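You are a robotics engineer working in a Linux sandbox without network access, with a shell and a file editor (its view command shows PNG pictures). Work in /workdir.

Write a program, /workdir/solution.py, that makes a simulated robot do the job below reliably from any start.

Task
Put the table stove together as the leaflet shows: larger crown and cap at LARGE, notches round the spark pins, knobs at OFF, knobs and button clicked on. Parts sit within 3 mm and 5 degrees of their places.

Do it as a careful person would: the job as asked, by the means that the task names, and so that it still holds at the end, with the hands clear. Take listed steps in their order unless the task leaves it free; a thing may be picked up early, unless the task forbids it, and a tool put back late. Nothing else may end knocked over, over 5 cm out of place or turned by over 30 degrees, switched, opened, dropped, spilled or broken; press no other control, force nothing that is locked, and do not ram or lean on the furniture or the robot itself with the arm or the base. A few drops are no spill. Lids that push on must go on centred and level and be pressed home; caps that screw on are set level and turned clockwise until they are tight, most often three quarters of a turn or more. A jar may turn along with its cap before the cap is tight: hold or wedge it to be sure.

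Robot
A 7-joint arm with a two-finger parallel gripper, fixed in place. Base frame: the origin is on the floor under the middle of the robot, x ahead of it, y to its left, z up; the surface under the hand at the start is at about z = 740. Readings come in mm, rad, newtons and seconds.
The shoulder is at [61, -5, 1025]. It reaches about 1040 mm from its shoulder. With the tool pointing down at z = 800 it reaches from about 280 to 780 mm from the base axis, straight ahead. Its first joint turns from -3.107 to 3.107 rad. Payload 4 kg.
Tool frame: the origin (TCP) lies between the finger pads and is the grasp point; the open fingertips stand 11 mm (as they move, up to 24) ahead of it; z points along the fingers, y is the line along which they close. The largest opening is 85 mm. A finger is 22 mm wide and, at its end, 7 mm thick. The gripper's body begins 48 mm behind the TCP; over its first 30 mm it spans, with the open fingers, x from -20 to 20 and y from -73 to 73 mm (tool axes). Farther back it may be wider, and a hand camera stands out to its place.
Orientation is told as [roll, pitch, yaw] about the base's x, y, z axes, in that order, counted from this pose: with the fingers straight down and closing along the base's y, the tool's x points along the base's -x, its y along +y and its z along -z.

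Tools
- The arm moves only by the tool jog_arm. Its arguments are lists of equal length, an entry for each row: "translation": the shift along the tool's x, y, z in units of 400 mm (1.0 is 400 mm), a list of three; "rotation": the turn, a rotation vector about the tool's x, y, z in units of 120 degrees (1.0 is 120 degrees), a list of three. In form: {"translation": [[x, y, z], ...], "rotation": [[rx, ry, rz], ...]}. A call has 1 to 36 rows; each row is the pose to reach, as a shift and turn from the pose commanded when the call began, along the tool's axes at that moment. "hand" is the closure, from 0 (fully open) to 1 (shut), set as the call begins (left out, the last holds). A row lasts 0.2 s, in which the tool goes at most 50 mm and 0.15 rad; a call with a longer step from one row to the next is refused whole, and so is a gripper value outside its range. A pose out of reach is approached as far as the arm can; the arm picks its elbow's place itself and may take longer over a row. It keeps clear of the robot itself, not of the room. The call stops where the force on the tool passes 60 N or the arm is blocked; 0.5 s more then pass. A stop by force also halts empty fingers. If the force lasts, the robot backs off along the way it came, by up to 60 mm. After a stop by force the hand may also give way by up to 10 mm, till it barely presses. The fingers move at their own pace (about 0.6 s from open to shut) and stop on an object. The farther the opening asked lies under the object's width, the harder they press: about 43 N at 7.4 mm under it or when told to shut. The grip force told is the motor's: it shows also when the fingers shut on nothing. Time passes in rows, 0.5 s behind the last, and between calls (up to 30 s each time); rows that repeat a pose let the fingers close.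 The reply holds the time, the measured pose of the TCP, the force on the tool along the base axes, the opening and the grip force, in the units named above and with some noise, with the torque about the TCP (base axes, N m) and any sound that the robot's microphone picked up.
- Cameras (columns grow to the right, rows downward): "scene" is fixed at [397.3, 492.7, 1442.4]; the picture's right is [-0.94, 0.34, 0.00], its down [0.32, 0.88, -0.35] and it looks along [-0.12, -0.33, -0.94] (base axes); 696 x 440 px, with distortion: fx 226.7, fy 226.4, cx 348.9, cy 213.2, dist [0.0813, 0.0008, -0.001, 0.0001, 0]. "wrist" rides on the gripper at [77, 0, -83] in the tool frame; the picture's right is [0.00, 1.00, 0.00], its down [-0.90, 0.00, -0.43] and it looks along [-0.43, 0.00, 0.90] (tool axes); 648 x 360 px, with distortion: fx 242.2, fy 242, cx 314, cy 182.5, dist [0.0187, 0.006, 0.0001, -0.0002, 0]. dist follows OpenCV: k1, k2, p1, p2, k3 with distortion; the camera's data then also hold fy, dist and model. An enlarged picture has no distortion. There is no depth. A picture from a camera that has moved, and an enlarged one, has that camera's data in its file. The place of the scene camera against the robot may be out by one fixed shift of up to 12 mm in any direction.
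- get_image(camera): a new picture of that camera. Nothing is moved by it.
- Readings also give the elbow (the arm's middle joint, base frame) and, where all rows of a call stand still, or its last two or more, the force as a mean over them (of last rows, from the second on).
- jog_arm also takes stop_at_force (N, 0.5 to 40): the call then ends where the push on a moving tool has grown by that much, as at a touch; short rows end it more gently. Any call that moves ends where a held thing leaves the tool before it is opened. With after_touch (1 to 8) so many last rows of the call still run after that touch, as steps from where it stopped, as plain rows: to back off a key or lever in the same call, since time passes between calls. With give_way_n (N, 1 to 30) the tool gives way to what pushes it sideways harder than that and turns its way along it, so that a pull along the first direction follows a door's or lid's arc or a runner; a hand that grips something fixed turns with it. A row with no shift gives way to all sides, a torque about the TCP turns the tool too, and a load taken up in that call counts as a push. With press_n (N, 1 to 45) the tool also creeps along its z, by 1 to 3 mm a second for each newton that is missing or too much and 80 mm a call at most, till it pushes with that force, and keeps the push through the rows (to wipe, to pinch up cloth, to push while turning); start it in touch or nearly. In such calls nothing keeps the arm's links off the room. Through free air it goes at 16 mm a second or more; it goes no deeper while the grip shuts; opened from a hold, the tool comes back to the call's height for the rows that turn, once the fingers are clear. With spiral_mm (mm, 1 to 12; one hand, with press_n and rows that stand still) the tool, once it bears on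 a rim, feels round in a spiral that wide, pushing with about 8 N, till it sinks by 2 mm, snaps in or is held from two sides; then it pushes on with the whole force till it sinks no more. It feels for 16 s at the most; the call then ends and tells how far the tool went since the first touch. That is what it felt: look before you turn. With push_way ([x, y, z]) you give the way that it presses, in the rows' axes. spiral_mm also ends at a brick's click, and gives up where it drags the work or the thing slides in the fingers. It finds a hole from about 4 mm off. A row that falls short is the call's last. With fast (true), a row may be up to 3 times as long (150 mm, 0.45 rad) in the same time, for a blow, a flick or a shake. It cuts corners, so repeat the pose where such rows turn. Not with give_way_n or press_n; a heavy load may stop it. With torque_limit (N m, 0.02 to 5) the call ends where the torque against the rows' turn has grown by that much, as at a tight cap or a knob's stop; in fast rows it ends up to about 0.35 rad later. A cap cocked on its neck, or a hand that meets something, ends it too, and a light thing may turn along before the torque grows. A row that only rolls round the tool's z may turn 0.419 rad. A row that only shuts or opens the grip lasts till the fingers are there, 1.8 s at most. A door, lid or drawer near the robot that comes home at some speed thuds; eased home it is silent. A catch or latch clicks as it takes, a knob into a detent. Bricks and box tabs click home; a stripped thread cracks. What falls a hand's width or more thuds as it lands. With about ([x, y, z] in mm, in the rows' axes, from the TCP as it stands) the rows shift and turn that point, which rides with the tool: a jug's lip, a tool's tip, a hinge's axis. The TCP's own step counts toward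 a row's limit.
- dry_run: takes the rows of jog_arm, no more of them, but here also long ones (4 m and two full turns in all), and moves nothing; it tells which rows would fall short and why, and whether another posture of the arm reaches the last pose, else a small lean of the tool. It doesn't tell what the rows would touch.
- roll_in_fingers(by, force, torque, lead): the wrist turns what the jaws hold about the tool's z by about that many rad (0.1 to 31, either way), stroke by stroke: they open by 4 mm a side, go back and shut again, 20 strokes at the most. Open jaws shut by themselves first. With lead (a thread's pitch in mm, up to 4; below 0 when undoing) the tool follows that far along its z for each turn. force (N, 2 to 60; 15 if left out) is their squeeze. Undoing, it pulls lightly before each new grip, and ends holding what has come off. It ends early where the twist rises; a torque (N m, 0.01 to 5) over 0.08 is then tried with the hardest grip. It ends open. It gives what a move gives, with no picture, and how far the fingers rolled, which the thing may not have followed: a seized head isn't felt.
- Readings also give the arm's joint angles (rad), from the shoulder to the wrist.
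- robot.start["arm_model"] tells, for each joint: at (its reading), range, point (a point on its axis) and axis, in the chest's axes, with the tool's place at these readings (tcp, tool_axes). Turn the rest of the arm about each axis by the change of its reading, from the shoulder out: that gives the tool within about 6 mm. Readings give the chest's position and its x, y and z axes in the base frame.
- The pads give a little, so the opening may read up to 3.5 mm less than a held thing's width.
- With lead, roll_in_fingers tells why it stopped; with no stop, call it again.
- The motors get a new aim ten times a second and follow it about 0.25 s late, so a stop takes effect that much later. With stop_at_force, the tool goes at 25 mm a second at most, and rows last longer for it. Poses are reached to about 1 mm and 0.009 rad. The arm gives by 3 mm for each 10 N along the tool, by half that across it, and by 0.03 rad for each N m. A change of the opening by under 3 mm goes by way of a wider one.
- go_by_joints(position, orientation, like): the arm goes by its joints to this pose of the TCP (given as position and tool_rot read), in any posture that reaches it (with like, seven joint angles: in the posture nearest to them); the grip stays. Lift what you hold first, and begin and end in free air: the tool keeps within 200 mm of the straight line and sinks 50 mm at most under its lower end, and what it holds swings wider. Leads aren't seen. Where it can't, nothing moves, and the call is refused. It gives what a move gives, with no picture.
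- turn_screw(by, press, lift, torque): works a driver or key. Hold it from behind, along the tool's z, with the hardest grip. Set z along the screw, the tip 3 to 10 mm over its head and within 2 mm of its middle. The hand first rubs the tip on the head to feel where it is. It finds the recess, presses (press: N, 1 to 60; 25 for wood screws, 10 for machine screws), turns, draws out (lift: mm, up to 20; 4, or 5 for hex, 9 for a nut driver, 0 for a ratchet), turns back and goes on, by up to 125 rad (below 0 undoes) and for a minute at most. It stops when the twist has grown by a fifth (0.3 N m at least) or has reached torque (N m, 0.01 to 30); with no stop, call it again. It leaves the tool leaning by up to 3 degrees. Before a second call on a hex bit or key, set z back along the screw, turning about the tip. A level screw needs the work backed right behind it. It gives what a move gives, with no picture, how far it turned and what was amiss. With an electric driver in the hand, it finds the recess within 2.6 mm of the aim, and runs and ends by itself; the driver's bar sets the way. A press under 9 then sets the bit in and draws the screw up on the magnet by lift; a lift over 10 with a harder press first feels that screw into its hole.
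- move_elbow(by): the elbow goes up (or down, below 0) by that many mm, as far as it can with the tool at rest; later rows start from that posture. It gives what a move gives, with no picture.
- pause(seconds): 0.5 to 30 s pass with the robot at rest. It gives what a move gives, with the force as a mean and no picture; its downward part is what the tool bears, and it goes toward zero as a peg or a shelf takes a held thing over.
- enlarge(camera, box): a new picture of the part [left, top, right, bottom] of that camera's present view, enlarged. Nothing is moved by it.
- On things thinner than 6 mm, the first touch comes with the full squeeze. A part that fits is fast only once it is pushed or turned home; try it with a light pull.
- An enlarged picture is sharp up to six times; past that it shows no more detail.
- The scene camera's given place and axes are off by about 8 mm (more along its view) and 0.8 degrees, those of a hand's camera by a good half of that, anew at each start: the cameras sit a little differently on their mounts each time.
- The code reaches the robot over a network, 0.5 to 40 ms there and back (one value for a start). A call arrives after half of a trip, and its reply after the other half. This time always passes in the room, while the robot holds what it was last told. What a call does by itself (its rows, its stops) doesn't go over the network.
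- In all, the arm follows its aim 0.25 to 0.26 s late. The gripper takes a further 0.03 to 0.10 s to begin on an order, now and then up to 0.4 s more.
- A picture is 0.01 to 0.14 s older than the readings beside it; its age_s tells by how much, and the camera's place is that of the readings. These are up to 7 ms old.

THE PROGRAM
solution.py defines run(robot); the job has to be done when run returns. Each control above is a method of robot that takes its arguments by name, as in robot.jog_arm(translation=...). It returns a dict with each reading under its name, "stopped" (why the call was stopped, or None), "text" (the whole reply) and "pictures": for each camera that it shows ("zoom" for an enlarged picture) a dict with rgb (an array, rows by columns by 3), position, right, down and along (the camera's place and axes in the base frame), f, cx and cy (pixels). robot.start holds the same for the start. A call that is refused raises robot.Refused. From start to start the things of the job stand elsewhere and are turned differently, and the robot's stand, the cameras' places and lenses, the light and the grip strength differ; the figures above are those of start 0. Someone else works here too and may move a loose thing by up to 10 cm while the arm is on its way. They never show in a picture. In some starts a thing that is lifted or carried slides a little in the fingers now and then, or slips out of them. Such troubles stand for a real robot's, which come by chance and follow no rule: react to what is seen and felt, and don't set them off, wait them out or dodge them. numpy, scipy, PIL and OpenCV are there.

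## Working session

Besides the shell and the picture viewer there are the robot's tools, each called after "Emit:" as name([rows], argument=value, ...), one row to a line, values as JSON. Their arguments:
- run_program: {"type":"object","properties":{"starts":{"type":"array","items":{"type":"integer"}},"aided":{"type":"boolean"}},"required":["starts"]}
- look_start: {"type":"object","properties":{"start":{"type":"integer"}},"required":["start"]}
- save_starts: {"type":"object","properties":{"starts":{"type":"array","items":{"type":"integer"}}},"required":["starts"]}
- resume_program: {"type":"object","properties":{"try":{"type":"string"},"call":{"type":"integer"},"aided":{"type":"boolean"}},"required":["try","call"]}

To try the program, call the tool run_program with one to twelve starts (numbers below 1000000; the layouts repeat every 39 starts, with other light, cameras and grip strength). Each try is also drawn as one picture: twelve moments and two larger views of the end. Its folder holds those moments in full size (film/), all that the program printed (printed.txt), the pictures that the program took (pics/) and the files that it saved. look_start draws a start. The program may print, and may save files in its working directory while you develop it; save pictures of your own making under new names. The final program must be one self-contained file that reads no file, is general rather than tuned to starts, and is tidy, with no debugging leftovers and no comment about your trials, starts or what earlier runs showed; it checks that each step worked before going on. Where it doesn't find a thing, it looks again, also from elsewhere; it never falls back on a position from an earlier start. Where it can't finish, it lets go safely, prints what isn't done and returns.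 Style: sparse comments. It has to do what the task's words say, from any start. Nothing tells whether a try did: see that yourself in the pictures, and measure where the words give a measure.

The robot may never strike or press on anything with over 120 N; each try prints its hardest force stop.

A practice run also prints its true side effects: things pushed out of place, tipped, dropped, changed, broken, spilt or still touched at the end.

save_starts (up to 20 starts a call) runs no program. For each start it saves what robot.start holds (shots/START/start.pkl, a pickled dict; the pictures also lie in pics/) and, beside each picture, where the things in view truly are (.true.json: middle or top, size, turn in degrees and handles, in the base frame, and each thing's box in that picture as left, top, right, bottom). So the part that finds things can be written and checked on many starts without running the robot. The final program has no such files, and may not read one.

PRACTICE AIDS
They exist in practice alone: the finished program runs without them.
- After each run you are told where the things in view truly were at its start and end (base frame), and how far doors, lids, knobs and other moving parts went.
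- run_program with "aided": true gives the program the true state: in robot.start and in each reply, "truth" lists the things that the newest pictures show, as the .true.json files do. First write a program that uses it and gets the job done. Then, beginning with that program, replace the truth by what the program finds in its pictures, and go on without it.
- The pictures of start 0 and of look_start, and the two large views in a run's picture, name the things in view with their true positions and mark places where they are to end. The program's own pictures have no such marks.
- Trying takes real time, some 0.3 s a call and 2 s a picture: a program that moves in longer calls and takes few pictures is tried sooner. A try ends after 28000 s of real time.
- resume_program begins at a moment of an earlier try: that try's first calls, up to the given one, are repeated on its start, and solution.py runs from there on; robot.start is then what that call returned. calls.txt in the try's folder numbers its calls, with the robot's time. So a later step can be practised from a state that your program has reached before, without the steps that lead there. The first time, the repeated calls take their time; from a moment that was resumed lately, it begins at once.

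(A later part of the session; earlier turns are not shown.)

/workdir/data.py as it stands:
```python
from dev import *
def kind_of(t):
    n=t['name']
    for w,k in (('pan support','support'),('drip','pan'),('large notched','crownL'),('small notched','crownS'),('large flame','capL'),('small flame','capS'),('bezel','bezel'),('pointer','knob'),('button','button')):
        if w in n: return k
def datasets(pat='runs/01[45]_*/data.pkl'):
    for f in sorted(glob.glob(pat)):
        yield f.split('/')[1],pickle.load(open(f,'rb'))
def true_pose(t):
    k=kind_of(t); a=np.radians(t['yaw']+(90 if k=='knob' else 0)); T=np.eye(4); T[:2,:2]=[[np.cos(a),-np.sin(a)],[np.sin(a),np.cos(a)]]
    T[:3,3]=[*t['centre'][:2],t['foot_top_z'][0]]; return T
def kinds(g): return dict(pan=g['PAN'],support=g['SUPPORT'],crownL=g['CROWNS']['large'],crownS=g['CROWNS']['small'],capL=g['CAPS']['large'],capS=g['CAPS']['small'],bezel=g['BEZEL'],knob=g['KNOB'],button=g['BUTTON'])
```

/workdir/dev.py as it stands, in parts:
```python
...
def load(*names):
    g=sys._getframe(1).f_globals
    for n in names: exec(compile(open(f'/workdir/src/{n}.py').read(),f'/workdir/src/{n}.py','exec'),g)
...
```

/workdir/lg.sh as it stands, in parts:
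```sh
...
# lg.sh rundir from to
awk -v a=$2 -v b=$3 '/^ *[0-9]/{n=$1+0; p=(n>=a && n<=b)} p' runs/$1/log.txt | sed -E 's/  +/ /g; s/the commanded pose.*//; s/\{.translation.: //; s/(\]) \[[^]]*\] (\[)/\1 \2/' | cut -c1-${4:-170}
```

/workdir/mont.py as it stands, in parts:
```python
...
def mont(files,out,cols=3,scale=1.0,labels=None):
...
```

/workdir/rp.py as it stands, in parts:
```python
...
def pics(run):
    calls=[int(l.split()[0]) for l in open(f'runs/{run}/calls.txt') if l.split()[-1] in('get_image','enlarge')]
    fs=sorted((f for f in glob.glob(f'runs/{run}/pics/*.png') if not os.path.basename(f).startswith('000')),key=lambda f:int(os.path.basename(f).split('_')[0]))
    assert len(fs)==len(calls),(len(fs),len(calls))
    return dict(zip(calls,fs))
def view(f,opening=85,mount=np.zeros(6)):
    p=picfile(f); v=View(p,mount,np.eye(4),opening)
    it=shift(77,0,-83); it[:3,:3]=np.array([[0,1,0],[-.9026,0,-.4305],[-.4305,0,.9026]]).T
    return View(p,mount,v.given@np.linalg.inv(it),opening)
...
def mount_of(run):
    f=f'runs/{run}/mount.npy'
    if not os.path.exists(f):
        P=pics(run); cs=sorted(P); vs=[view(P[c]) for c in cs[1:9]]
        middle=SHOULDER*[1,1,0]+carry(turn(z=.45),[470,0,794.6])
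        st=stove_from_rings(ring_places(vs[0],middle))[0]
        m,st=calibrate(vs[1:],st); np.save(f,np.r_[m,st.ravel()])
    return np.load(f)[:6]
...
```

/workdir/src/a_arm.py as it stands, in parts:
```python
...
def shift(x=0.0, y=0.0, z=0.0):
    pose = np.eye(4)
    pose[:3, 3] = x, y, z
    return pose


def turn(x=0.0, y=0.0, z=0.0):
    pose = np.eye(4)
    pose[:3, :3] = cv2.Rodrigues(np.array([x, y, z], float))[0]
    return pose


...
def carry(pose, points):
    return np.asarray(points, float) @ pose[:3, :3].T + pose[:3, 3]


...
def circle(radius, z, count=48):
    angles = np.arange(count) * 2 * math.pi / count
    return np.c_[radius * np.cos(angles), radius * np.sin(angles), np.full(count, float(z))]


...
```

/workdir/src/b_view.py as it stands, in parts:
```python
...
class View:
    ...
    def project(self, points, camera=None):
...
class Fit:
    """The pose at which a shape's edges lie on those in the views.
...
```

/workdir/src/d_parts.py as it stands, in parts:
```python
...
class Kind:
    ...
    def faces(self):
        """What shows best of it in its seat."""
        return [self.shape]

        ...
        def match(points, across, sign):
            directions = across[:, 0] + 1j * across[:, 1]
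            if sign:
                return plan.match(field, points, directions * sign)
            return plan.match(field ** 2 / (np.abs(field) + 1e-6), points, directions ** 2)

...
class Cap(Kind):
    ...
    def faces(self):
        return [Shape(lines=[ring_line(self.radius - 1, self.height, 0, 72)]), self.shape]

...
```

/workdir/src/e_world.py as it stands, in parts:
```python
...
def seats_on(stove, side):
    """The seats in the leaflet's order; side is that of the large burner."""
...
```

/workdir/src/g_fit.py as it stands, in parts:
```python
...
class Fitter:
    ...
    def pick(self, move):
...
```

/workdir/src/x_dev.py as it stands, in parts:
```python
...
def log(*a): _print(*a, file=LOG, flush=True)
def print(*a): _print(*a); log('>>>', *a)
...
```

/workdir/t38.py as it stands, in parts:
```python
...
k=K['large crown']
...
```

Emit:
run_program(starts=[126,127,128,129], aided=true)

```text
start 126: the program ran to its end; ended at 3280 s after 1643 calls; force stops 0; side effects: none; picture: runs/034_start126/film.png
truly, at the start (base frame, mm): table stove middle [395.0, 433.0, 780.0], turned -46.0 degrees; drip pan middle [17.0, 629.0, 751.0], turned -117.0 degrees; large notched crown middle [290.0, 718.0, 754.0], turned 62.0 degrees; large flame cap middle [188.0, 651.0, 750.0], turned -45.0 degrees; square pan support middle [85.0, 816.0, 766.0], turned 41.0 degrees; knob bezel middle [131.0, 583.0, 753.0], turned -45.0 degrees; drip pan middle [637.0, 15.0, 751.0], turned -45.0 degrees; small notched crown middle [653.0, 289.0, 754.0], turned -127.0 degrees; small flame cap middle [641.0, 173.0, 750.0], turned -42.0 degrees; square pan support middle [808.0, 124.0, 766.0], turned -140.0 degrees; knob bezel middle [541.0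, 173.0, 753.0], turned -45.0 degrees; pointer knob middle [144.0, 387.0, 752.0], turned 76.0 degrees; pointer knob middle [497.0, 87.0, 756.0], turned -42.0 degrees; spark button middle [561.0, 56.0, 751.0], turned -10.0 degrees; small burner tray middle [658.0, 141.0, 745.0], turned -45.0 degrees
truly, at the end (base frame, mm): table stove middle [395.0, 433.0, 780.0], turned -46.0 degrees; drip pan middle [334.0, 526.0, 802.0], turned -115.0 degrees; large notched crown middle [333.0, 527.0, 813.0], turned -131.0 degrees; large flame cap middle [349.0, 518.0, 829.0], turned 17.0 degrees; square pan support middle [333.0, 526.0, 818.0], turned 44.0 degrees; knob bezel middle [242.0, 438.0, 797.0], turned -30.0 degrees; drip pan middle [486.0, 367.0, 802.0], turned 39.0 degrees; small notched crown middle [486.0, 367.0, 813.0], turned -136.0 degrees; small flame cap middle [486.0, 367.0, 825.0], turned -28.0 degrees; square pan support middle [485.0, 367.0, 818.0], turned -136.0 degrees; knob bezel middle [394.0, 279.0, 797.0], turned -78.0 degrees; pointer knob middle [241.0, 438.0, 813.0], turned -47.0 degrees; pointer knob middle [393.0, 279.0, 813.0], turned -46.0 degrees; spark button middle [317.0, 359.0, 805.0], turned -86.0 degrees; stove leaflet middle [608.0, 679.0, 873.0], turned -47.0 degrees
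Trying again: the drip pan slipped out of the fingers.
Trying again: the arm was stopped on its way: stopped in row 7: the held thing left the tool; the commanded pose is now the measured one.
Trying again: the small crown cannot be gripped where it lies.
Trying again: the large cap cannot be gripped where it lies.
Trying again: the large cap cannot be gripped where it lies.
Trying again: the large cap cannot be gripped where it lies.
Trying again: the large cap cannot be gripped where it lies.
Trying again: the large cap cannot be gripped where it lies.
Trying again: the large cap cannot be gripped where it lies.
Trying again: the large cap cannot be gripped where it lies.
Trying again: the large cap cannot be gripped where it lies.
Trying again: the large cap cannot be gripped where it lies.
Trying again: the large cap cannot be gripped where it lies.
The stove is put together.

start 127: the program ran to its end; ended at 1540 s after 754 calls; force stops 0; side effects: none; picture: runs/034_start127/film.png
truly, at the start (base frame, mm): table stove middle [411.0, 136.0, 780.0], turned -89.0 degrees; drip pan middle [311.0, 600.0, 751.0], turned -90.0 degrees; large notched crown middle [615.0, 398.0, 751.0], turned -26.0 degrees; large flame cap middle [441.0, 443.0, 750.0], turned 98.0 degrees; square pan support middle [491.0, 577.0, 767.0], turned -90.0 degrees; knob bezel middle [355.0, 420.0, 753.0], turned -90.0 degrees; drip pan middle [311.0, -340.0, 751.0], turned -90.0 degrees; small notched crown middle [633.0, -155.0, 750.0], turned -49.0 degrees; small flame cap middle [497.0, -176.0, 750.0], turned -52.0 degrees; square pan support middle [506.0, -388.0, 766.0], turned -11.0 degrees; knob bezel middle [355.0, -160.0, 753.0], turned -90.0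 degrees; pointer knob middle [351.0, 489.0, 756.0], turned 118.0 degrees; pointer knob middle [287.0, -160.0, 756.0], turned -60.0 degrees; spark button middle [342.0, -256.0, 751.0], turned 25.0 degrees; small burner tray middle [415.0, -265.0, 745.0], turned -90.0 degrees
truly, at the end (base frame, mm): table stove middle [411.0, 136.0, 780.0], turned -89.0 degrees; drip pan middle [429.0, 246.0, 802.0], turned -139.0 degrees; large notched crown middle [279.0, 752.0, 756.0], turned -36.0 degrees; large flame cap middle [418.0, 575.0, 750.0], turned 84.0 degrees; square pan support middle [322.0, 792.0, 779.0], turned 104.0 degrees; knob bezel middle [302.0, 244.0, 797.0], turned -84.0 degrees; drip pan middle [433.0, 26.0, 802.0], turned -10.0 degrees; small notched crown middle [433.0, 26.0, 813.0], turned -179.0 degrees; small flame cap middle [363.0, 411.0, 746.0], turned 109.0 degrees; square pan support middle [429.0, 245.0, 818.0], turned 1.0 degrees; knob bezel middle [306.0, 25.0, 797.0], turned 1.0 degrees; pointer knob middle [306.0, 24.0, 813.0], turned -89.0 degrees; pointer knob middle [302.0, 244.0, 813.0], turned -89.0 degrees; spark button middle [304.0, 134.0, 805.0], turned 177.0 degrees; stove leaflet middle [730.0, 133.0, 873.0], turned -90.0 degrees
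Trying again: the large crown cannot be gripped where it lies.
Trying again: the large crown cannot be gripped where it lies.
Trying again: the large crown cannot be gripped where it lies.
Trying again: the large crown cannot be gripped where it lies.
Trying again: something is in the way at the large crown.
Trying again: the large crown has moved.
Trying again: the large crown has moved.
Trying again: the large crown is not between the fingers.
Trying again: the small cap cannot be gripped where it lies.
Trying again: the small cap cannot be gripped where it lies.
Trying again: the small cap cannot be gripped where it lies.
Trying again: the small cap cannot be gripped where it lies.
Trying again: the small cap cannot be gripped where it lies.
Trying again: the small cap cannot be gripped where it lies.
Trying again: the small cap cannot be gripped where it lies.
Trying again: the small cap cannot be gripped where it lies.
Trying again: the small cap cannot be gripped where it lies.
Trying again: the small cap cannot be gripped where it lies.
Trying again: the spark button cannot be gripped where it lies.
The stove is put together.

start 128: the program ran to its end; ended at 943 s after 566 calls; force stops 0; side effects: none; picture: runs/034_start128/film.png
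truly, at the start (base frame, mm): table stove middle [449.0, -68.0, 780.0], turned -93.0 degrees; drip pan middle [361.0, 400.0, 751.0], turned -90.0 degrees; large notched crown middle [657.0, 217.0, 751.0], turned -56.0 degrees; large flame cap middle [493.0, 227.0, 750.0], turned -90.0 degrees; square pan support middle [541.0, 377.0, 767.0], turned -90.0 degrees; knob bezel middle [405.0, 220.0, 753.0], turned -90.0 degrees; drip pan middle [361.0, -540.0, 751.0], turned -90.0 degrees; small notched crown middle [664.0, -338.0, 751.0], turned 69.0 degrees; small flame cap middle [493.0, -367.0, 750.0], turned -90.0 degrees; square pan support middle [541.0, -517.0, 767.0], turned -90.0 degrees; knob bezel middle [405.0, -360.0, 753.0], turned -90.0 degrees; pointer knob middle [354.0, 296.0, 756.0], turned 86.0 degrees; pointer knob middle [311.0, -338.0, 756.0], turned -40.0 degrees; spark button middle [425.0, -454.0, 751.0], turned 59.0 degrees; small burner tray middle [465.0, -465.0, 745.0], turned -90.0 degrees
truly, at the end (base frame, mm): table stove middle [449.0, -68.0, 780.0], turned -93.0 degrees; drip pan middle [474.0, 42.0, 802.0], turned 135.0 degrees; large notched crown middle [474.0, 41.0, 813.0], turned 177.0 degrees; large flame cap middle [474.0, 42.0, 825.0], turned -9.0 degrees; square pan support middle [474.0, 41.0, 818.0], turned -93.0 degrees; knob bezel middle [336.0, -172.0, 797.0], turned 147.0 degrees; drip pan middle [463.0, -180.0, 802.0], turned 30.0 degrees; small notched crown middle [463.0, -178.0, 813.0], turned 177.0 degrees; small flame cap middle [462.0, -178.0, 825.0], turned -76.0 degrees; square pan support middle [464.0, -179.0, 818.0], turned -93.0 degrees; knob bezel middle [348.0, 48.0, 797.0], turned -34.0 degrees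; pointer knob middle [347.0, 47.0, 813.0], turned -93.0 degrees; pointer knob middle [336.0, -172.0, 813.0], turned -93.0 degrees; spark button middle [342.0, -63.0, 805.0], turned -103.0 degrees; stove leaflet middle [806.0, -76.0, 873.0], turned -91.0 degrees
Trying again: the drip pan slipped out of the fingers.
Trying again: the arm was stopped on its way: stopped in row 3: the held thing left the tool; the commanded pose is now the measured one.
Trying again: something is in the way at the large cap.
The stove is put together.

start 129: the program ran to its end; ended at 1222 s after 685 calls; force stops 0; side effects: none; picture: runs/034_start129/film.png
truly, at the start (base frame, mm): table stove middle [459.0, 79.0, 780.0], turned -88.0 degrees; drip pan middle [362.0, 548.0, 751.0], turned -90.0 degrees; large notched crown middle [570.0, 381.0, 754.0], turned -10.0 degrees; large flame cap middle [495.0, 376.0, 750.0], turned -90.0 degrees; square pan support middle [542.0, 526.0, 767.0], turned -90.0 degrees; knob bezel middle [407.0, 368.0, 753.0], turned -90.0 degrees; drip pan middle [360.0, -379.0, 751.0], turned 39.0 degrees; small notched crown middle [613.0, -232.0, 754.0], turned 50.0 degrees; small flame cap middle [473.0, -225.0, 750.0], turned -7.0 degrees; square pan support middle [541.0, -367.0, 767.0], turned -90.0 degrees; knob bezel middle [405.0, -210.0, 753.0], turned -90.0 degrees; pointer knob middle [328.0, 430.0, 756.0], turned 105.0 degrees; pointer knob middle [267.0, -108.0, 752.0], turned 98.0 degrees; spark button middle [400.0, -275.0, 751.0], turned -108.0 degrees; small burner tray middle [465.0, -315.0, 745.0], turned -90.0 degrees
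truly, at the end (base frame, mm): table stove middle [459.0, 79.0, 780.0], turned -88.0 degrees; drip pan middle [474.0, 189.0, 802.0], turned -113.0 degrees; large notched crown middle [475.0, 189.0, 813.0], turned -178.0 degrees; large flame cap middle [473.0, 188.0, 829.0], turned -132.0 degrees; square pan support middle [475.0, 189.0, 818.0], turned -88.0 degrees; knob bezel middle [348.0, 184.0, 797.0], turned -58.0 degrees; drip pan middle [483.0, -30.0, 802.0], turned 72.0 degrees; small notched crown middle [484.0, -30.0, 813.0], turned -178.0 degrees; small flame cap middle [484.0, -29.0, 825.0], turned 113.0 degrees; square pan support middle [484.0, -30.0, 818.0], turned -88.0 degrees; knob bezel middle [357.0, -35.0, 797.0], turned -8.0 degrees; pointer knob middle [348.0, 184.0, 813.0], turned -88.0 degrees; pointer knob middle [357.0, -35.0, 813.0], turned -87.0 degrees; spark button middle [353.0, 74.0, 805.0], turned 113.0 degrees; stove leaflet middle [796.0, 173.0, 873.0], turned -79.0 degrees
The stove is put together.
```

```bash
cd /workdir; for s in 126 127 128 129; do echo == $s; grep ">>>" runs/034_start$s/log.txt | grep -v "filled \(drip\|pan\|knob b\)" | cut -c5-150 | uniq -c; done
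```

```text
== 126
      1 Trying again: the drip pan slipped out of the fingers.
      1 search drip pan level
      1 search large crown misses
      1 TOPPLE large crown stove (-14, -25) to [-55. -48.  10.] tilt 0 call 144
      1 search large crown stray
      1 Trying again: the arm was stopped on its way: stopped in row 7: the held thing left the tool; the commanded pose is now the measured one.
      1 search large crown misses
      1 search large crown stray
      1 filled large crown 246
      1 search small crown misses
      1 TOPPLE small crown tray (-480, -127) to [-512. -148.  -41.] tilt 0 call 290
      1 untwist 320
      1 search small crown misses
      1 search small crown stray
      1 Trying again: the small crown cannot be gripped where it lies.
      1 search small crown level
      5 search small crown misses
      1 search small crown stray
      1 filled small crown 482
      1 search large cap misses
      1 TOPPLE large cap stove (-81, 31) to [-93.  26.  34.] tilt 180 call 537
      1 untwist 556
     11 search large cap misses
      1 search large cap stray
      1 Trying again: the large cap cannot be gripped where it lies.
      1 search large cap level
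      1 Trying again: the large cap cannot be gripped where it lies.
      1 search large cap level
      1 Trying again: the large cap cannot be gripped where it lies.
      1 search large cap level
      1 Trying again: the large cap cannot be gripped where it lies.
      1 search large cap level
      1 Trying again: the large cap cannot be gripped where it lies.
      1 search large cap level
      1 Trying again: the large cap cannot be gripped where it lies.
      1 search large cap level
      1 Trying again: the large cap cannot be gripped where it lies.
      1 search large cap level
      1 Trying again: the large cap cannot be gripped where it lies.
      1 search large cap level
      1 Trying again: the large cap cannot be gripped where it lies.
      1 search large cap level
      1 Trying again: the large cap cannot be gripped where it lies.
      1 GIVEN UP the large cap could not be seated
      1 search small cap level
      1 TOPPLE small cap tray (274, -59) to [297. -54. -38.] tilt 163 call 1100
      1 put down leaning 67 call 1122
      1 filled small cap 1145
      1 untwist 1186
      1 search knob stray
      1 TOPPLE knob gap (-250, 63) to [-274.   56.  -39.] tilt 137 call 1258
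      1 put down leaning 35 call 1281
      1 filled knob 1305
      1 untwist 1309
      1 search knob stray
      1 TOPPLE knob gap (242, -86) to [239. -90. -29.] tilt 60 call 1363
      3 search knob misses
      1 search knob stray
      1 put down leaning 17 call 1523
      1 filled knob 1549
      1 search spark button stray
      1 TOPPLE spark button tray (-430, -95) to [-454. -124.  -42.] tilt 90 call 1581
      1 put down leaning 19 call 1604
      1 filled spark button 1630
      1 The stove is put together.
== 127
      1 search large crown stray
      1 TOPPLE large crown tray (-375, 44) to [-400.   41.  -40.] tilt 180 call 111
      1 Trying again: the large crown cannot be gripped where it lies.
      1 search large crown level
      1 Trying again: the large crown cannot be gripped where it lies.
      1 search large crown level
      1 Trying again: the large crown cannot be gripped where it lies.
      1 search large crown level
      1 Trying again: the large crown cannot be gripped where it lies.
      1 search large crown level
      1 dragged large crown [445.14 595.28 763.34]
      1 Trying again: something is in the way at the large crown.
      1 search large crown level
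      1 put down leaning 73 call 217
      1 search large crown level
      1 Trying again: the large crown has moved.
      1 search large crown level
      1 Trying again: the large crown has moved.
      1 search large crown level
      1 search large crown stray
      1 Trying again: the large crown is not between the fingers.
      1 GIVEN UP the large crown could not be seated
      1 search small crown level
      1 TOPPLE small crown tray (-302, 109) to [-291.  157.  -44.] tilt 0 call 305
      1 filled small crown 323
      1 untwist 326
      1 search small cap level
      1 TOPPLE small cap gap (-254, -30) to [-276.  -43.  -48.] tilt 180 call 346
      1 Trying again: the small cap cannot be gripped where it lies.
      1 search small cap level
      1 Trying again: the small cap cannot be gripped where it lies.
      1 search small cap level
      1 Trying again: the small cap cannot be gripped where it lies.
      1 search small cap level
      1 Trying again: the small cap cannot be gripped where it lies.
      1 search small cap level
      1 Trying again: the small cap cannot be gripped where it lies.
      1 search small cap level
      1 Trying again: the small cap cannot be gripped where it lies.
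      1 search small cap level
      1 Trying again: the small cap cannot be gripped where it lies.
      1 search small cap level
      1 Trying again: the small cap cannot be gripped where it lies.
      1 search small cap level
      1 Trying again: the small cap cannot be gripped where it lies.
      1 search small cap level
      1 Trying again: the small cap cannot be gripped where it lies.
      1 GIVEN UP the small cap could not be seated
     25 search pan support misses
      1 GIVEN UP no pan support was found
      1 search knob level
      1 TOPPLE knob tray (-282, -18) to [-276.   24.  -42.] tilt 0 call 599
      1 filled knob 618
      1 topple failed something is in the way at the knob
      1 search knob level
      1 filled knob 652
      1 search spark button stray
      1 TOPPLE spark button tray (-499, 28) to [-498.   26.  -41.] tilt 90 call 685
      1 Trying again: the spark button cannot be gripped where it lies.
      1 search spark button level
      1 put down leaning 19 call 720
      1 filled spark button 745
      1 The stove is put together.
== 128
      1 Trying again: the drip pan slipped out of the fingers.
      1 search drip pan stray
      1 in its seat drip pan
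      1 search large crown level
      1 TOPPLE large crown tray (-328, -6) to [-275.  -11.  -39.] tilt 7 call 116
      1 filled large crown 138
      1 topple failed the small crown is not between the fingers
      1 search small crown level
      1 filled small crown 173
      1 search large cap level
      1 TOPPLE large cap tray (-302, 106) to [-317.   99.  -45.] tilt 180 call 193
      1 Trying again: the arm was stopped on its way: stopped in row 3: the held thing left the tool; the commanded pose is now the measured one.
      1 search large cap level
      1 Trying again: something is in the way at the large cap.
      1 search large cap level
      1 put down leaning 75 call 250
      1 filled large cap 273
      1 search small cap level
      1 TOPPLE small cap gap (244, 85) to [252.  75. -39.] tilt 166 call 293
      1 put down leaning 83 call 315
      1 filled small cap 337
      1 search knob stray
      1 TOPPLE knob tray (323, -70) to [325. -77. -35.] tilt 90 call 445
      1 put down leaning 18 call 467
      1 filled knob 491
      1 filled knob 512
      1 search spark button level
      1 TOPPLE spark button tray (324, -79) to [305. -73. -44.] tilt 0 call 531
      1 filled spark button 551
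      1 The stove is put together.
== 129
      1 search large crown level
      1 TOPPLE large crown tray (303, 17) to [265.  57. -41.] tilt 0 call 102
      1 filled large crown 119
      1 search small crown misses
      1 search small crown level
      1 search small crown misses
      1 TOPPLE small crown stove (-50, 28) to [-41.  29.  19.] tilt 156 call 206
      1 untwist 209
      1 search small crown stray
      1 put down leaning 51 call 242
      1 filled small crown 265
      1 search large cap stray
      1 TOPPLE large cap tray (414, -48) to [404. -43. -33.] tilt 153 call 298
      1 filled large cap 321
      1 search small cap level
      1 TOPPLE small cap gap (-249, 68) to [-268.   52.  -42.] tilt 171 call 341
      1 put down leaning 83 call 363
      1 filled small cap 386
      1 search knob stray
      1 TOPPLE knob gap (235, 95) to [241.  96. -39.] tilt 86 call 499
      1 put down leaning 19 call 521
      1 filled knob 545
      1 search knob stray
      1 TOPPLE knob tray (416, -56) to [405. -45. -39.] tilt 137 call 577
      1 put down leaning 27 call 601
      1 filled knob 628
      1 search spark button level
      1 TOPPLE spark button tray (428, -104) to [ 432. -132.  -44.] tilt 0 call 648
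      1 filled spark button 670
      1 The stove is put together.
```

```bash
cd /workdir && sed -n '/TOPPLE large cap/,/filled large cap/p' runs/034_start129/log.txt | grep -v jog | cut -c1-200 | head -24; cd runs/034_start129; ls f029* f030* f031* f032* | tr '\n' ' '
```

```text
>>> TOPPLE large cap tray (414, -48) to [404. -43. -33.] tilt 153 call 298
305 stray3 large cap score 0.75 sight 1.00 swell 0.3 [-0.5 -0.1  0.3  0.3 -4.1 -0.7] [ 436.2 -327.4  753.5] lean 26.8 TRUE d=[ 1.7 -0.4 -3.5] yaw 0 tilt 153
308 measure<approach large cap score 0.75 sight 1.00 swell 0.2 [ 0.2  0.3  0.5  0.1  0.1 -0. ] [ 436.  -327.1  754.1] lean 26.6 TRUE d=[ 1.5 -0.1 -2.9] yaw -0 tilt 153
308 measure<approach large cap score 0.77 sight 1.00 swell 0.3 [ 0.  0.  0. -0.  0. -0.] [ 436.1 -327.1  754.1] lean 26.6 TRUE d=[ 1.5 -0.1 -2.9] yaw -0 tilt 153
312 pick<fill large cap score 0.74 sight 0.78 swell 0.1 [ 0.9 -0.6 -0.1 -0.5 -0.3 -0. ] [ 435.9 -327.7  754.5] lean 27.1 TRUE d=[ 1.4  0.3 -2.6] yaw -0 tilt 153
312 pick<fill large cap score 0.74 sight 0.78 swell 0.1 [ 0. -0.  0. -0. -0.  0.] [ 435.9 -327.8  754.5] lean 27.1 TRUE d=[ 1.4  0.3 -2.5] yaw 0 tilt 153
312 pick<fill large cap score 0.73 sight 0.78 swell 0.1 [ 0.3 -0.   0.2 -0.  -0.3 -0. ] [ 436.1 -327.7  754.8] lean 27.4 TRUE d=[ 1.5  0.3 -2.2] yaw 0 tilt 153
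312 pick<fill large cap score 0.74 sight 0.78 swell 0.1 [ 0. -0.  0. -0. -0.  0.] [ 435.9 -327.7  754.5] lean 27.1 TRUE d=[ 1.4  0.3 -2.5] yaw -0 tilt 153
316 check_load<g large cap score 0.68 sight 0.78 swell 0.1 [ 0.1  0.   0.1  0.1  0.  -0. ] [473.  190.4 855.7] lean 0.2 TRUE d=[-0.   0.4 -2.7] yaw 0 tilt 180
316 check_load<g large cap score 0.68 sight 0.78 swell 0.1 [-0.1  0.  -0.1  0.1  0.2  0. ] [472.8 190.3 855.6] lean 0.0 TRUE d=[-0.2  0.3 -2.8] yaw 0 tilt 180
316 check_load<g large cap score 0.68 sight 0.78 swell 0.1 [0.1 0.  0.1 0.1 0.  0. ] [473.  190.4 855.7] lean 0.2 TRUE d=[-0.   0.4 -2.7] yaw 0 tilt 180
slide large cap [-0.  0.  0.  0.  0. -0.] 59.8
down large cap [-1.  -0.6  1.2  0.  -0.  -0. ] True [ 0.6  0.1 -0.1]
home large cap True [-1.  -0.6  1.2  0.  -0.  -0. ] []
seated large cap
>>> filled large cap 321
f0290_stray1.jpg f0291_stray1.jpg f0298_stray3.jpg f0305_stray3.jpg f0308_measure.jpg f0312_pick.jpg f0316_check_load.jpg f0323_recognise.jpg f0326_measure.jpg 
```

View /workdir/runs/034_start127/film.png

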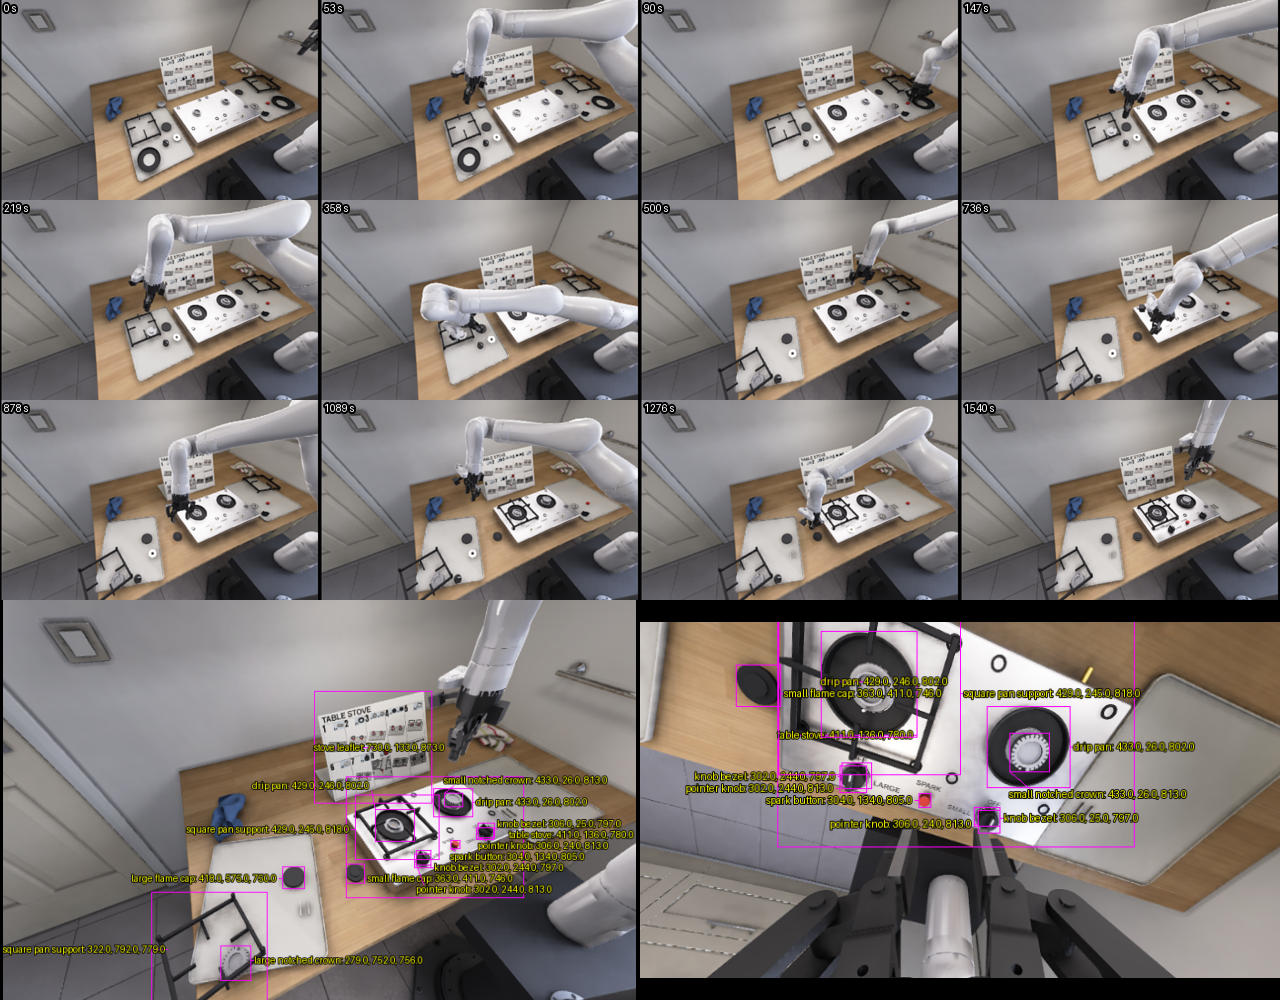

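```bash
cd /workdir && awk '/TOPPLE large crown/,/GIVEN UP the large crown/' runs/034_start127/log.txt | grep -v "stray1" | sed 's/ score / /; s/sight.*\] \[/[/; s/{.translation.: /{/' | cut -c1-210 | awk '/dragged/{f=1} {a[NR]=$0} END{for(i=1;i<=NR;i++) if(a[i]~/dragged/) s=i; for(i=s-12;i<=s+62;i++) print a[i]}'; grep "pan support score" runs/034_start127/log.txt | head -8 | cut -c1-200
```

```text
  160 jog {3} [409.9 486.9 897. ] [ 0.44  0.97 -1.1   1.33  0.96  1.2  -0.62] [0.2 0.1 0.6] 69.2 0.0 
  162 jog {11} [448.3 526.4 912. ] [ 0.83  1.21 -1.06  0.49  1.1   1.81  0.81] [-0.5  1.  -0.4] 69.2 0.0 
  164 jog {19} [436.9 535.9 911.3] [ 0.72  1.23 -1.11  0.43  0.83  1.78 -1.2 ] [ 0.   0.7 -0.6] 69.2 0.0 
  165 jog {2} [436.5 535.6 911.5] [ 0.69  1.22 -1.11  0.5   0.81  1.73 -1.32] [-0.5  0.1  0.9] 69.2 0.0 
166 stray3 large crown 0.76 [445.1 535.3 763.3] lean 179.2 TRUE d=[ 0.1 -0.6 -0.7] yaw 50 tilt 180
  167 jog {11} [453.8 526.9 969.3] [ 0.54  1.04 -1.24  0.93  1.04  1.5  -0.48] [ 0.6 -0.3 -0.4] 69.2 0.1 
168 recognise<examine pan support 0.99 [490.9 576.9 743.6] lean 0.0 TRUE d=[-0.1 -0.1 -0.4] yaw 0 tilt 0
  169 jog {4, 'hand': 1.0} [453.8 526.9 969. ] [ 0.54  1.04 -1.24  0.93  1.04  1.5  -0.48] [0.  0.  0.3] 0.0 20.2 
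  170 jog {6} [449.3 540.6 814.2] [ 0.52  1.24 -1.18  1.08  1.16  1.27 -0.47] [0.  0.2 0.4] 0.0 20.4 
  171 jog {13, 'stop_at_force': 3} [447.9 542.1 789.2] [ 0.53  1.27 -1.15  1.1   1.17  1.23 -0.48] [-0.2 -0.4  1.1] 0.0 20.6 stopped in row 11: the force on the tool changed by as much 
  172 jog {15, 'press_n': 5} [448.7 600.8 789.1] [ 0.69  1.33 -1.13  0.81  1.14  1.3  -0.37] [ 0.9 -4.   5.1] 0.0 17.8 
  173 jog {2} [447.6 600.3 815.7] [ 0.69  1.29 -1.13  0.8   1.11  1.33 -0.36] [-0.1 -0.2  0.1] 0.0 20.3 
>>> dragged large crown [445.14 595.28 763.34]
  174 jog {5} [411.9 544.2 894.3] [ 0.55  1.09 -1.18  1.12  1.06  1.33 -0.56] [-0.3 -0.7 -0.5] 0.0 19.9 
  176 jog {11} [466.4 557.7 903.8] [ 0.72  1.25 -1.28  0.5   1.13  1.69  0.89] [0.2 0.3 0.3] 0.0 20.5 
  178 jog {18} [406.9 596.7 905.3] [ 0.86  1.2  -1.06  0.53  0.99  1.63 -1.22] [-1.2 -0.3 -0.6] 0.0 20.0 
  179 jog {3} [400.7 600.3 905.1] [ 0.89  1.2  -1.03  0.49  0.96  1.65 -1.41] [ 0.3  0.3 -1.1] 0.0 20.1 
180 stray3 large crown 0.74 [446.1 594.5 763.6] lean 178.8 TRUE d=[ 0.2 -0.4 -0.4] yaw 50 tilt 180
  181 jog {4, 'hand': 0.1941176470588235} [400.8 600.3 905.1] [ 0.89  1.2  -1.03  0.49  0.97  1.65 -1.41] [0.  0.8 0. ] 68.7 0.0 
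  182 jog {20} [397.8 538.5 890.4] [ 1.09  1.32 -0.89  0.2   1.15  1.99  0.77] [0.  0.7 0.2] 68.7 0.0 
  183 jog {15} [440.5 593.5 819.6] [ 0.86  1.18 -0.89  1.25  1.65  1.29  1.18] [ 0.5 -0.6 -0.5] 68.7 0.1 
184 measure<approach large crown 0.70 [446.4 594.3 763.7] lean 179.4 TRUE d=[ 0.3 -0.7 -0.3] yaw 50 tilt 180
  185 jog {2} [440.8 594.5 814.6] [ 0.86  1.19 -0.9   1.22  1.62  1.29  1.21] [0.5 0.7 0.6] 68.7 0.1 
  186 jog {9, 'stop_at_force': 4} [440.6 593.2 773.5] [ 0.87  1.25 -0.85  1.23  1.66  1.25  1.15] [0.2 0.6 1.1] 68.7 0.0 stopped in row 9: the force on the tool changed by as much a
>>> Trying again: something is in the way at the large crown.
  187 jog {2} [440.  592.6 793.3] [ 0.87  1.21 -0.86  1.23  1.63  1.26  1.17] [-0.1 -0.4  0.4] 68.7 0.1 
  188 jog {25} [409.9 545.1 951.9] [ 0.62  1.03 -1.14  0.92  0.92  1.49 -0.27] [ 1.4  0.1 -0.2] 68.7 0.0 
  189 jog {3} [406.3 540.3 958.3] [ 0.58  0.97 -1.12  1.04  0.91  1.39 -0.47] [ 0.1 -0.1  0.2] 68.7 0.0 
191 recognise<examine large cap 0.98 [441.6 475.4 742.8] lean 1.0 TRUE d=[-0.4 -0.5 -1.6] yaw -0 tilt 0
192 recognise<examine knob 0.93 [351.2 521.2 742.8] lean 0.2 TRUE d=[ 0.3 -0.8 -0.7] yaw 0 tilt 0
193 recognise<examine pan support 0.98 [492.5 617.3 743.7] lean 0.1 TRUE d=[ 0.4 -0.6 -0.2] yaw 0 tilt 0
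194 recognise<examine knob bezel 0.72 [357.3 454.8 754.5] lean 5.7 TRUE d=[1.4 2.  3.9] yaw 0 tilt 0
>>> search large crown level
  195 jog {3} [414.1 543.2 896.4] [ 0.57  1.05 -1.09  1.11  0.97  1.28 -0.52] [-0.2 -0.8 -0.5] 68.7 0.0 
  197 jog {11} [467.8 556.7 904.6] [ 0.73  1.23 -1.18  0.5   1.03  1.66  0.9 ] [-0.2  0.2 -0.6] 68.7 0.0 
  199 jog {18} [408.5 594.7 904.4] [ 0.87  1.18 -0.98  0.54  0.92  1.62 -1.21] [ 0.3 -0.1 -1.3] 68.7 0.0 
  200 jog {3} [401.9 598.6 904.9] [ 0.89  1.18 -0.94  0.51  0.89  1.63 -1.4 ] [ 0.1  0.9 -0.4] 68.3 0.0 
201 stray3 large crown 0.74 [446.  594.4 763.7] lean 178.8 TRUE d=[ 0.1 -0.5 -0.3] yaw 50 tilt 180
  202 jog {4, 'hand': 0.1941176470588235} [402.  598.6 905. ] [ 0.89  1.18 -0.95  0.51  0.89  1.63 -1.4 ] [-0.6  0.1  0.2] 68.3 0.1 
  203 jog {23} [401.2 531.5 888.9] [ 1.1   1.33 -0.85  0.22  1.17  2.    0.83] [ 0.7 -0.6  0.6] 68.8 0.1 
  204 jog {12} [439.  595.1 819.3] [ 1.04  1.25 -0.74  0.88  1.43  1.47  1.12] [-0.1  0.8  0.1] 68.8 0.0 
205 measure<approach large crown 0.69 [446.  594.1 763.6] lean 179.4 TRUE d=[-0.1 -0.9 -0.4] yaw 50 tilt 180
  206 jog {2} [439.8 594.8 814.3] [ 1.03  1.26 -0.75  0.86  1.41  1.47  1.15] [0.  0.5 0. ] 68.8 0.1 
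  207 jog {9, 'stop_at_force': 4} [440.3 595.8 768.9] [ 1.04  1.33 -0.74  0.86  1.44  1.42  1.11] [-0.5  0.4 -0.8] 68.4 0.1 
  208 jog {4, 'hand': 0.4882352941176471} [440.2 595.8 768.8] [ 1.04  1.33 -0.74  0.86  1.44  1.42  1.11] [-0.4  1.2  0.1] 57.8 27.6 
209 pick<make_way large crown 0.70 [446.5 593.7 763.5] lean 179.7 TRUE d=[ 0.5 -0.2 -0.5] yaw 50 tilt 180
209 pick<make_way large crown 0.71 [446.5 593.7 763.5] lean 179.7 TRUE d=[ 0.5 -0.2 -0.5] yaw 50 tilt 180
209 pick<make_way large crown 0.71 [446.7 593.7 763.4] lean 179.8 TRUE d=[ 0.7 -0.3 -0.6] yaw 51 tilt 180
209 pick<make_way large crown 0.71 [446.5 593.7 763.5] lean 179.7 TRUE d=[ 0.5 -0.2 -0.5] yaw 50 tilt 180
  210 jog {3} [441.9 594.8 797.6] [ 1.03  1.29 -0.75  0.86  1.42  1.45  1.15] [ 0.   0.2 -4. ] 57.8 27.3 
  211 jog {22} [350.3 592.3 889.3] [ 0.7   0.88 -0.87  1.45  1.09  0.85 -0.96] [-0.6  0.1 -4.9] 57.8 28.0 
  212 jog {16} [288.8 597.3 831.5] [ 1.63  1.37  0.    0.71  1.02  1.67 -2.25] [-3.  -3.4 29.4] 57.8 27.7 
213 check_load<g large crown 0.25 [293.8 595.4 826.4] lean 75.2 TRUE d=[-1.1 -0.  -1.1] yaw -109 tilt 85
213 check_load<g large crown 0.82 [295.2 595.2 828.1] lean 84.5 TRUE d=[ 0.6 -0.3 -0.9] yaw -135 tilt 85
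213 check_load<g large crown 0.26 [293.9 595.3 826.3] lean 75.2 TRUE d=[-1.1 -0.  -1.1] yaw -108 tilt 85
slide large crown [-1.4 -0.1  0.5 -1.4  9.2 -0.4] 57.8
  214 jog {3} [288.2 595.2 816. ] [ 1.67  1.54  0.09  0.55  1.09  1.77 -2.22] [-2.2  3.  18.9] 57.8 27.9 
  215 jog {11, 'stop_at_force': 6} [287.9 595.5 816. ] [ 1.68  1.55  0.1   0.54  1.08  1.78 -2.22] [1.1 0.2 0.8] 57.8 27.8 stopped in row 3: the force on the tool changed by as much a
down large crown [-44.4  -2.9   8.4   1.   -2.3   2.8] True [1.1 0.2 0.8]
  216 jog {4, 'hand': 0.1941176470588235} [288.3 595.7 815.7] [ 1.68  1.54  0.1   0.55  1.08  1.78 -2.22] [2.1 1.7 2.2] 66.1 0.1 
  217 jog {3} [288.4 595.5 859.3] [ 1.68  1.45  0.1   0.62  1.08  1.77 -2.2 ] [0.4 0.3 0. ] 68.8 0.0 
>>> put down leaning 73 call 217
  218 jog {19} [272.  535.7 948.9] [ 0.68  0.8  -1.    1.35  0.75  1.19 -0.53] [-1.  -0.2  0. ] 68.8 0.1 
  220 jog {12} [292.9 596.4 960.6] [ 1.19  1.16 -0.87  0.35  1.    1.93  0.89] [1.3 0.2 0.7] 68.8 0.0 
  222 jog {19} [297.8 595.6 961.5] [ 1.01  1.18 -0.76  0.24  0.46  1.92 -1.07] [-0.9  0.2 -0.5] 68.8 0.0 
  223 jog {2} [298.2 595.4 962.3] [ 0.98  1.14 -0.76  0.35  0.43  1.85 -1.18] [-0.4  0.3 -0.3] 68.8 0.1 
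224 stray3 large crown 0.35 [315.  601.2 808.6] lean 90.0 TRUE d=[ 39.2 -13.   54.6] yaw -60 tilt 0
  225 jog {12} [272.6 536.6 958.9] [ 0.69  0.79 -1.    1.33  0.74  1.21 -0.51] [-0.2 -0.2 -0.5] 68.8 0.0 
227 recognise<examine knob 0.78 [258.9 527.9 743.3] lean 0.1 TRUE d=[-0.1 -0.1 -0.2] yaw -0 tilt 0
228 recognise<examine large crown 0.87 [265.7 611.4 743.5] lean 0.3 TRUE d=[-0.3 -0.6 -0.5] yaw -0 tilt 0
>>> search large crown level
  229 jog {4} [245.9 552.3 881.7] [ 0.77  0.88 -0.94  1.43  0.85  1.06 -0.61] [-1.1 -2.6  6. ] 69.7 2.6 
230 recognise<examine large crown 0.80 [265.8 611.1 743.7] lean 0.2 TRUE d=[-0.2 -0.9 -0.3] yaw -30 tilt 0
  231 jog {4, 'hand': 0.1941176470588235} [245.9 552.3 881.7] [ 0.77  0.88 -0.94  1.43  0.85  1.06 -0.61] [ 0.3 -2.1  5.1] 69.7 2.2 
  232 jog {19} [263.9 612.3 830.7] [ 0.89  1.24 -1.19  0.96  1.11  1.46  1.43] [-2.8 -3.1 13. ] 68.9 0.0 
22 recognise<examine pan support score 0.93 sight 1.00 swell -0.1 [ 0.  0.  0.  0. -0. -0.] [ 505.6 -387.9  741.5] lean 0.9 TRUE d=[-0.2 -0.2 -1.5] yaw -0 tilt 1
39 recognise<examine pan support score 0.99 sight 1.00 swell -0.0 [ 0.  0. -0.  0. -0. -0.] [490.7 577.  743.6] lean 0.1 TRUE d=[-0.3  0.  -0.3] yaw 0 tilt 0
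120 recognise<examine pan support score 1.00 sight 1.00 swell 0.0 [-0.  0. -0.  0. -0.  0.] [490.7 577.1 743.6] lean 0.0 TRUE d=[-0.3  0.1 -0.4] yaw 0 tilt 0
132 recognise<examine pan support score 1.00 sight 1.00 swell 0.0 [-0. -0.  0.  0.  0.  0.] [490.5 577.  743.7] lean 0.0 TRUE d=[-0.5  0.  -0.2] yaw 0 tilt 0
144 recognise<examine pan support score 1.00 sight 1.00 swell 0.0 [-0.  0. -0. -0.  0.  0.] [490.5 576.9 743.5] lean 0.0 TRUE d=[-0.5 -0.1 -0.5] yaw 0 tilt 0
156 recognise<examine pan support score 0.99 sight 1.00 swell 0.0 [ 0. -0. -0. -0. -0. -0.] [490.4 577.  743.3] lean 0.0 TRUE d=[-0.6 -0.1 -0.6] yaw 0 tilt 0
168 recognise<examine pan support score 0.99 sight 1.00 swell 0.0 [-0. -0.  0. -0.  0.  0.] [490.9 576.9 743.6] lean 0.0 TRUE d=[-0.1 -0.1 -0.4] yaw 0 tilt 0
193 recognise<examine pan support score 0.98 sight 0.79 swell 0.0 [-0.  0. -0. -0.  0. -0.] [492.5 617.3 743.7] lean 0.1 TRUE d=[ 0.4 -0.6 -0.2] yaw 0 tilt 0
```

```bash
cd /workdir && cat > t53.py <<'EOF'
from rp import *
P=pics('034_start129'); cs=[c for c in (300,302,305,308,316,321) if c in P]; print(cs, [c for c in P if 296<c<323])
P2=pics('034_start128')
c2=[c for c in P2 if 268<c<=273 or 332<c<=337]
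mont([cv2.imread(P[c]) for c in cs]+[cv2.imread(P2[c]) for c in c2],'v/m1.png',4,0.6,cs+c2)
EOF
python3 t53.py
```

```text
[300, 302, 305, 308, 316, 321] [298, 300, 302, 305, 308, 312, 316, 321]
```

View /workdir/v/m1.png

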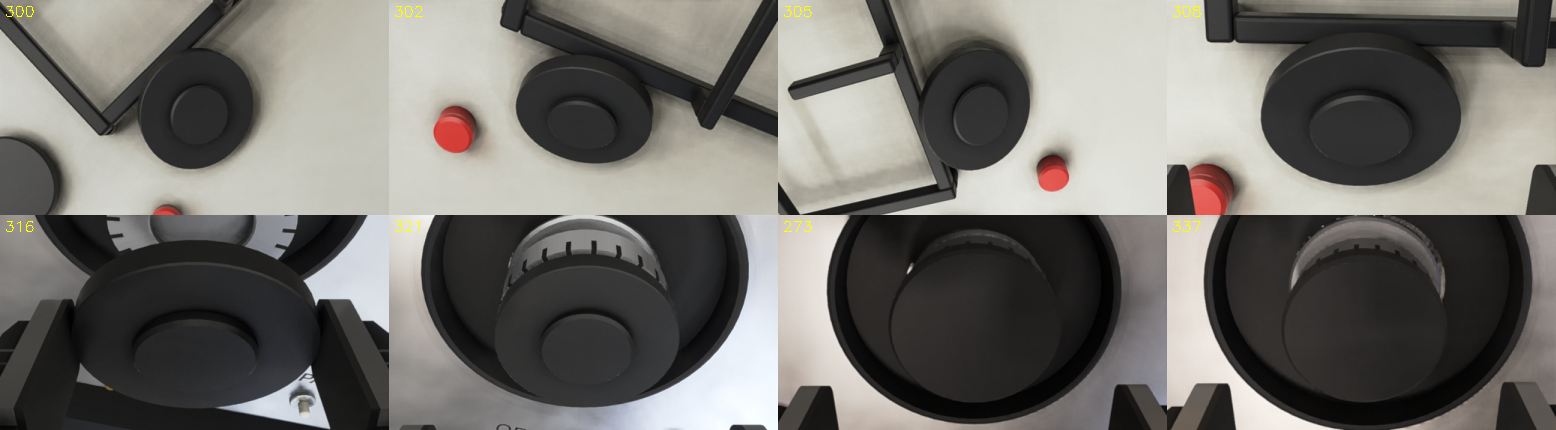

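```bash
cd /workdir && cat > t53.py <<'EOF'
from rp import *
out={'cap':[], 'button':[]}
for run in sorted(os.path.basename(r) for r in glob.glob('runs/02[89]_*')+glob.glob('runs/03[1-4]_*')):
    try: P=pics(run); m=mount_of(run)
    except Exception as e: print(run,'skip'); continue
    st=np.load(f'runs/{run}/mount.npy')[6:].reshape(4,4); seats=seats_on(st,-1); last=0
    for l in open(f'runs/{run}/log.txt'):
        mm=re.match(r'\s+(\d+) jog',l)
        if mm: last=int(mm[1])
        if l.startswith('seated') and l.split()[-1] in out:
            name=l[7:].strip(); seat=next(s for s in seats if s.kind.name==name); k=seat.kind
            v=view(P[last+1],60,m)
            f=max((Fit(face,seat.pose,[v],[1.5,1.5,0,0,0,0],3) for face in k.faces()),key=lambda f:f.score)
            if 'cap' in name:
                s=Fit(k.SPIGOT,f.pose@shift(z=15.7)@turn(x=math.pi),[v],[0.5,0.5,0,0,0,0],2).score
                out['cap'].append((round(s,2),run[-3:],last+1))
            else:
                r=lambda radius: np.median(v.pick(v.rgb,v.project(carry(f.pose,circle(radius,k.height,16))))[:,0])+10.
                out['button'].append((round(r(1.8)/r(6.3),2),run[-3:],last+1))
print(len(out['cap']),sorted(out['cap'])[-12:]); print(len(out['button']),sorted(out['button'])[:6])
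EOF
python3 t53.py
```

```text
128 [(0.0, '128', 553), (0.0, '128', 555), (0.0, '128', 843), (0.0, '129', 386), (0.0, '129', 462), (0.0, '129', 674), (0.0, '129', 697), (0.01, '128', 525), (0.03, '108', 129), (0.04, '122', 127), (0.53, '129', 672), (0.55, '129', 321)]
68 [(np.float64(0.91), '119', 292), (np.float64(0.95), '101', 298), (np.float64(0.96), '122', 299), (np.float64(0.97), '107', 285), (np.float64(0.97), '117', 298), (np.float64(0.97), '121', 288)]
```

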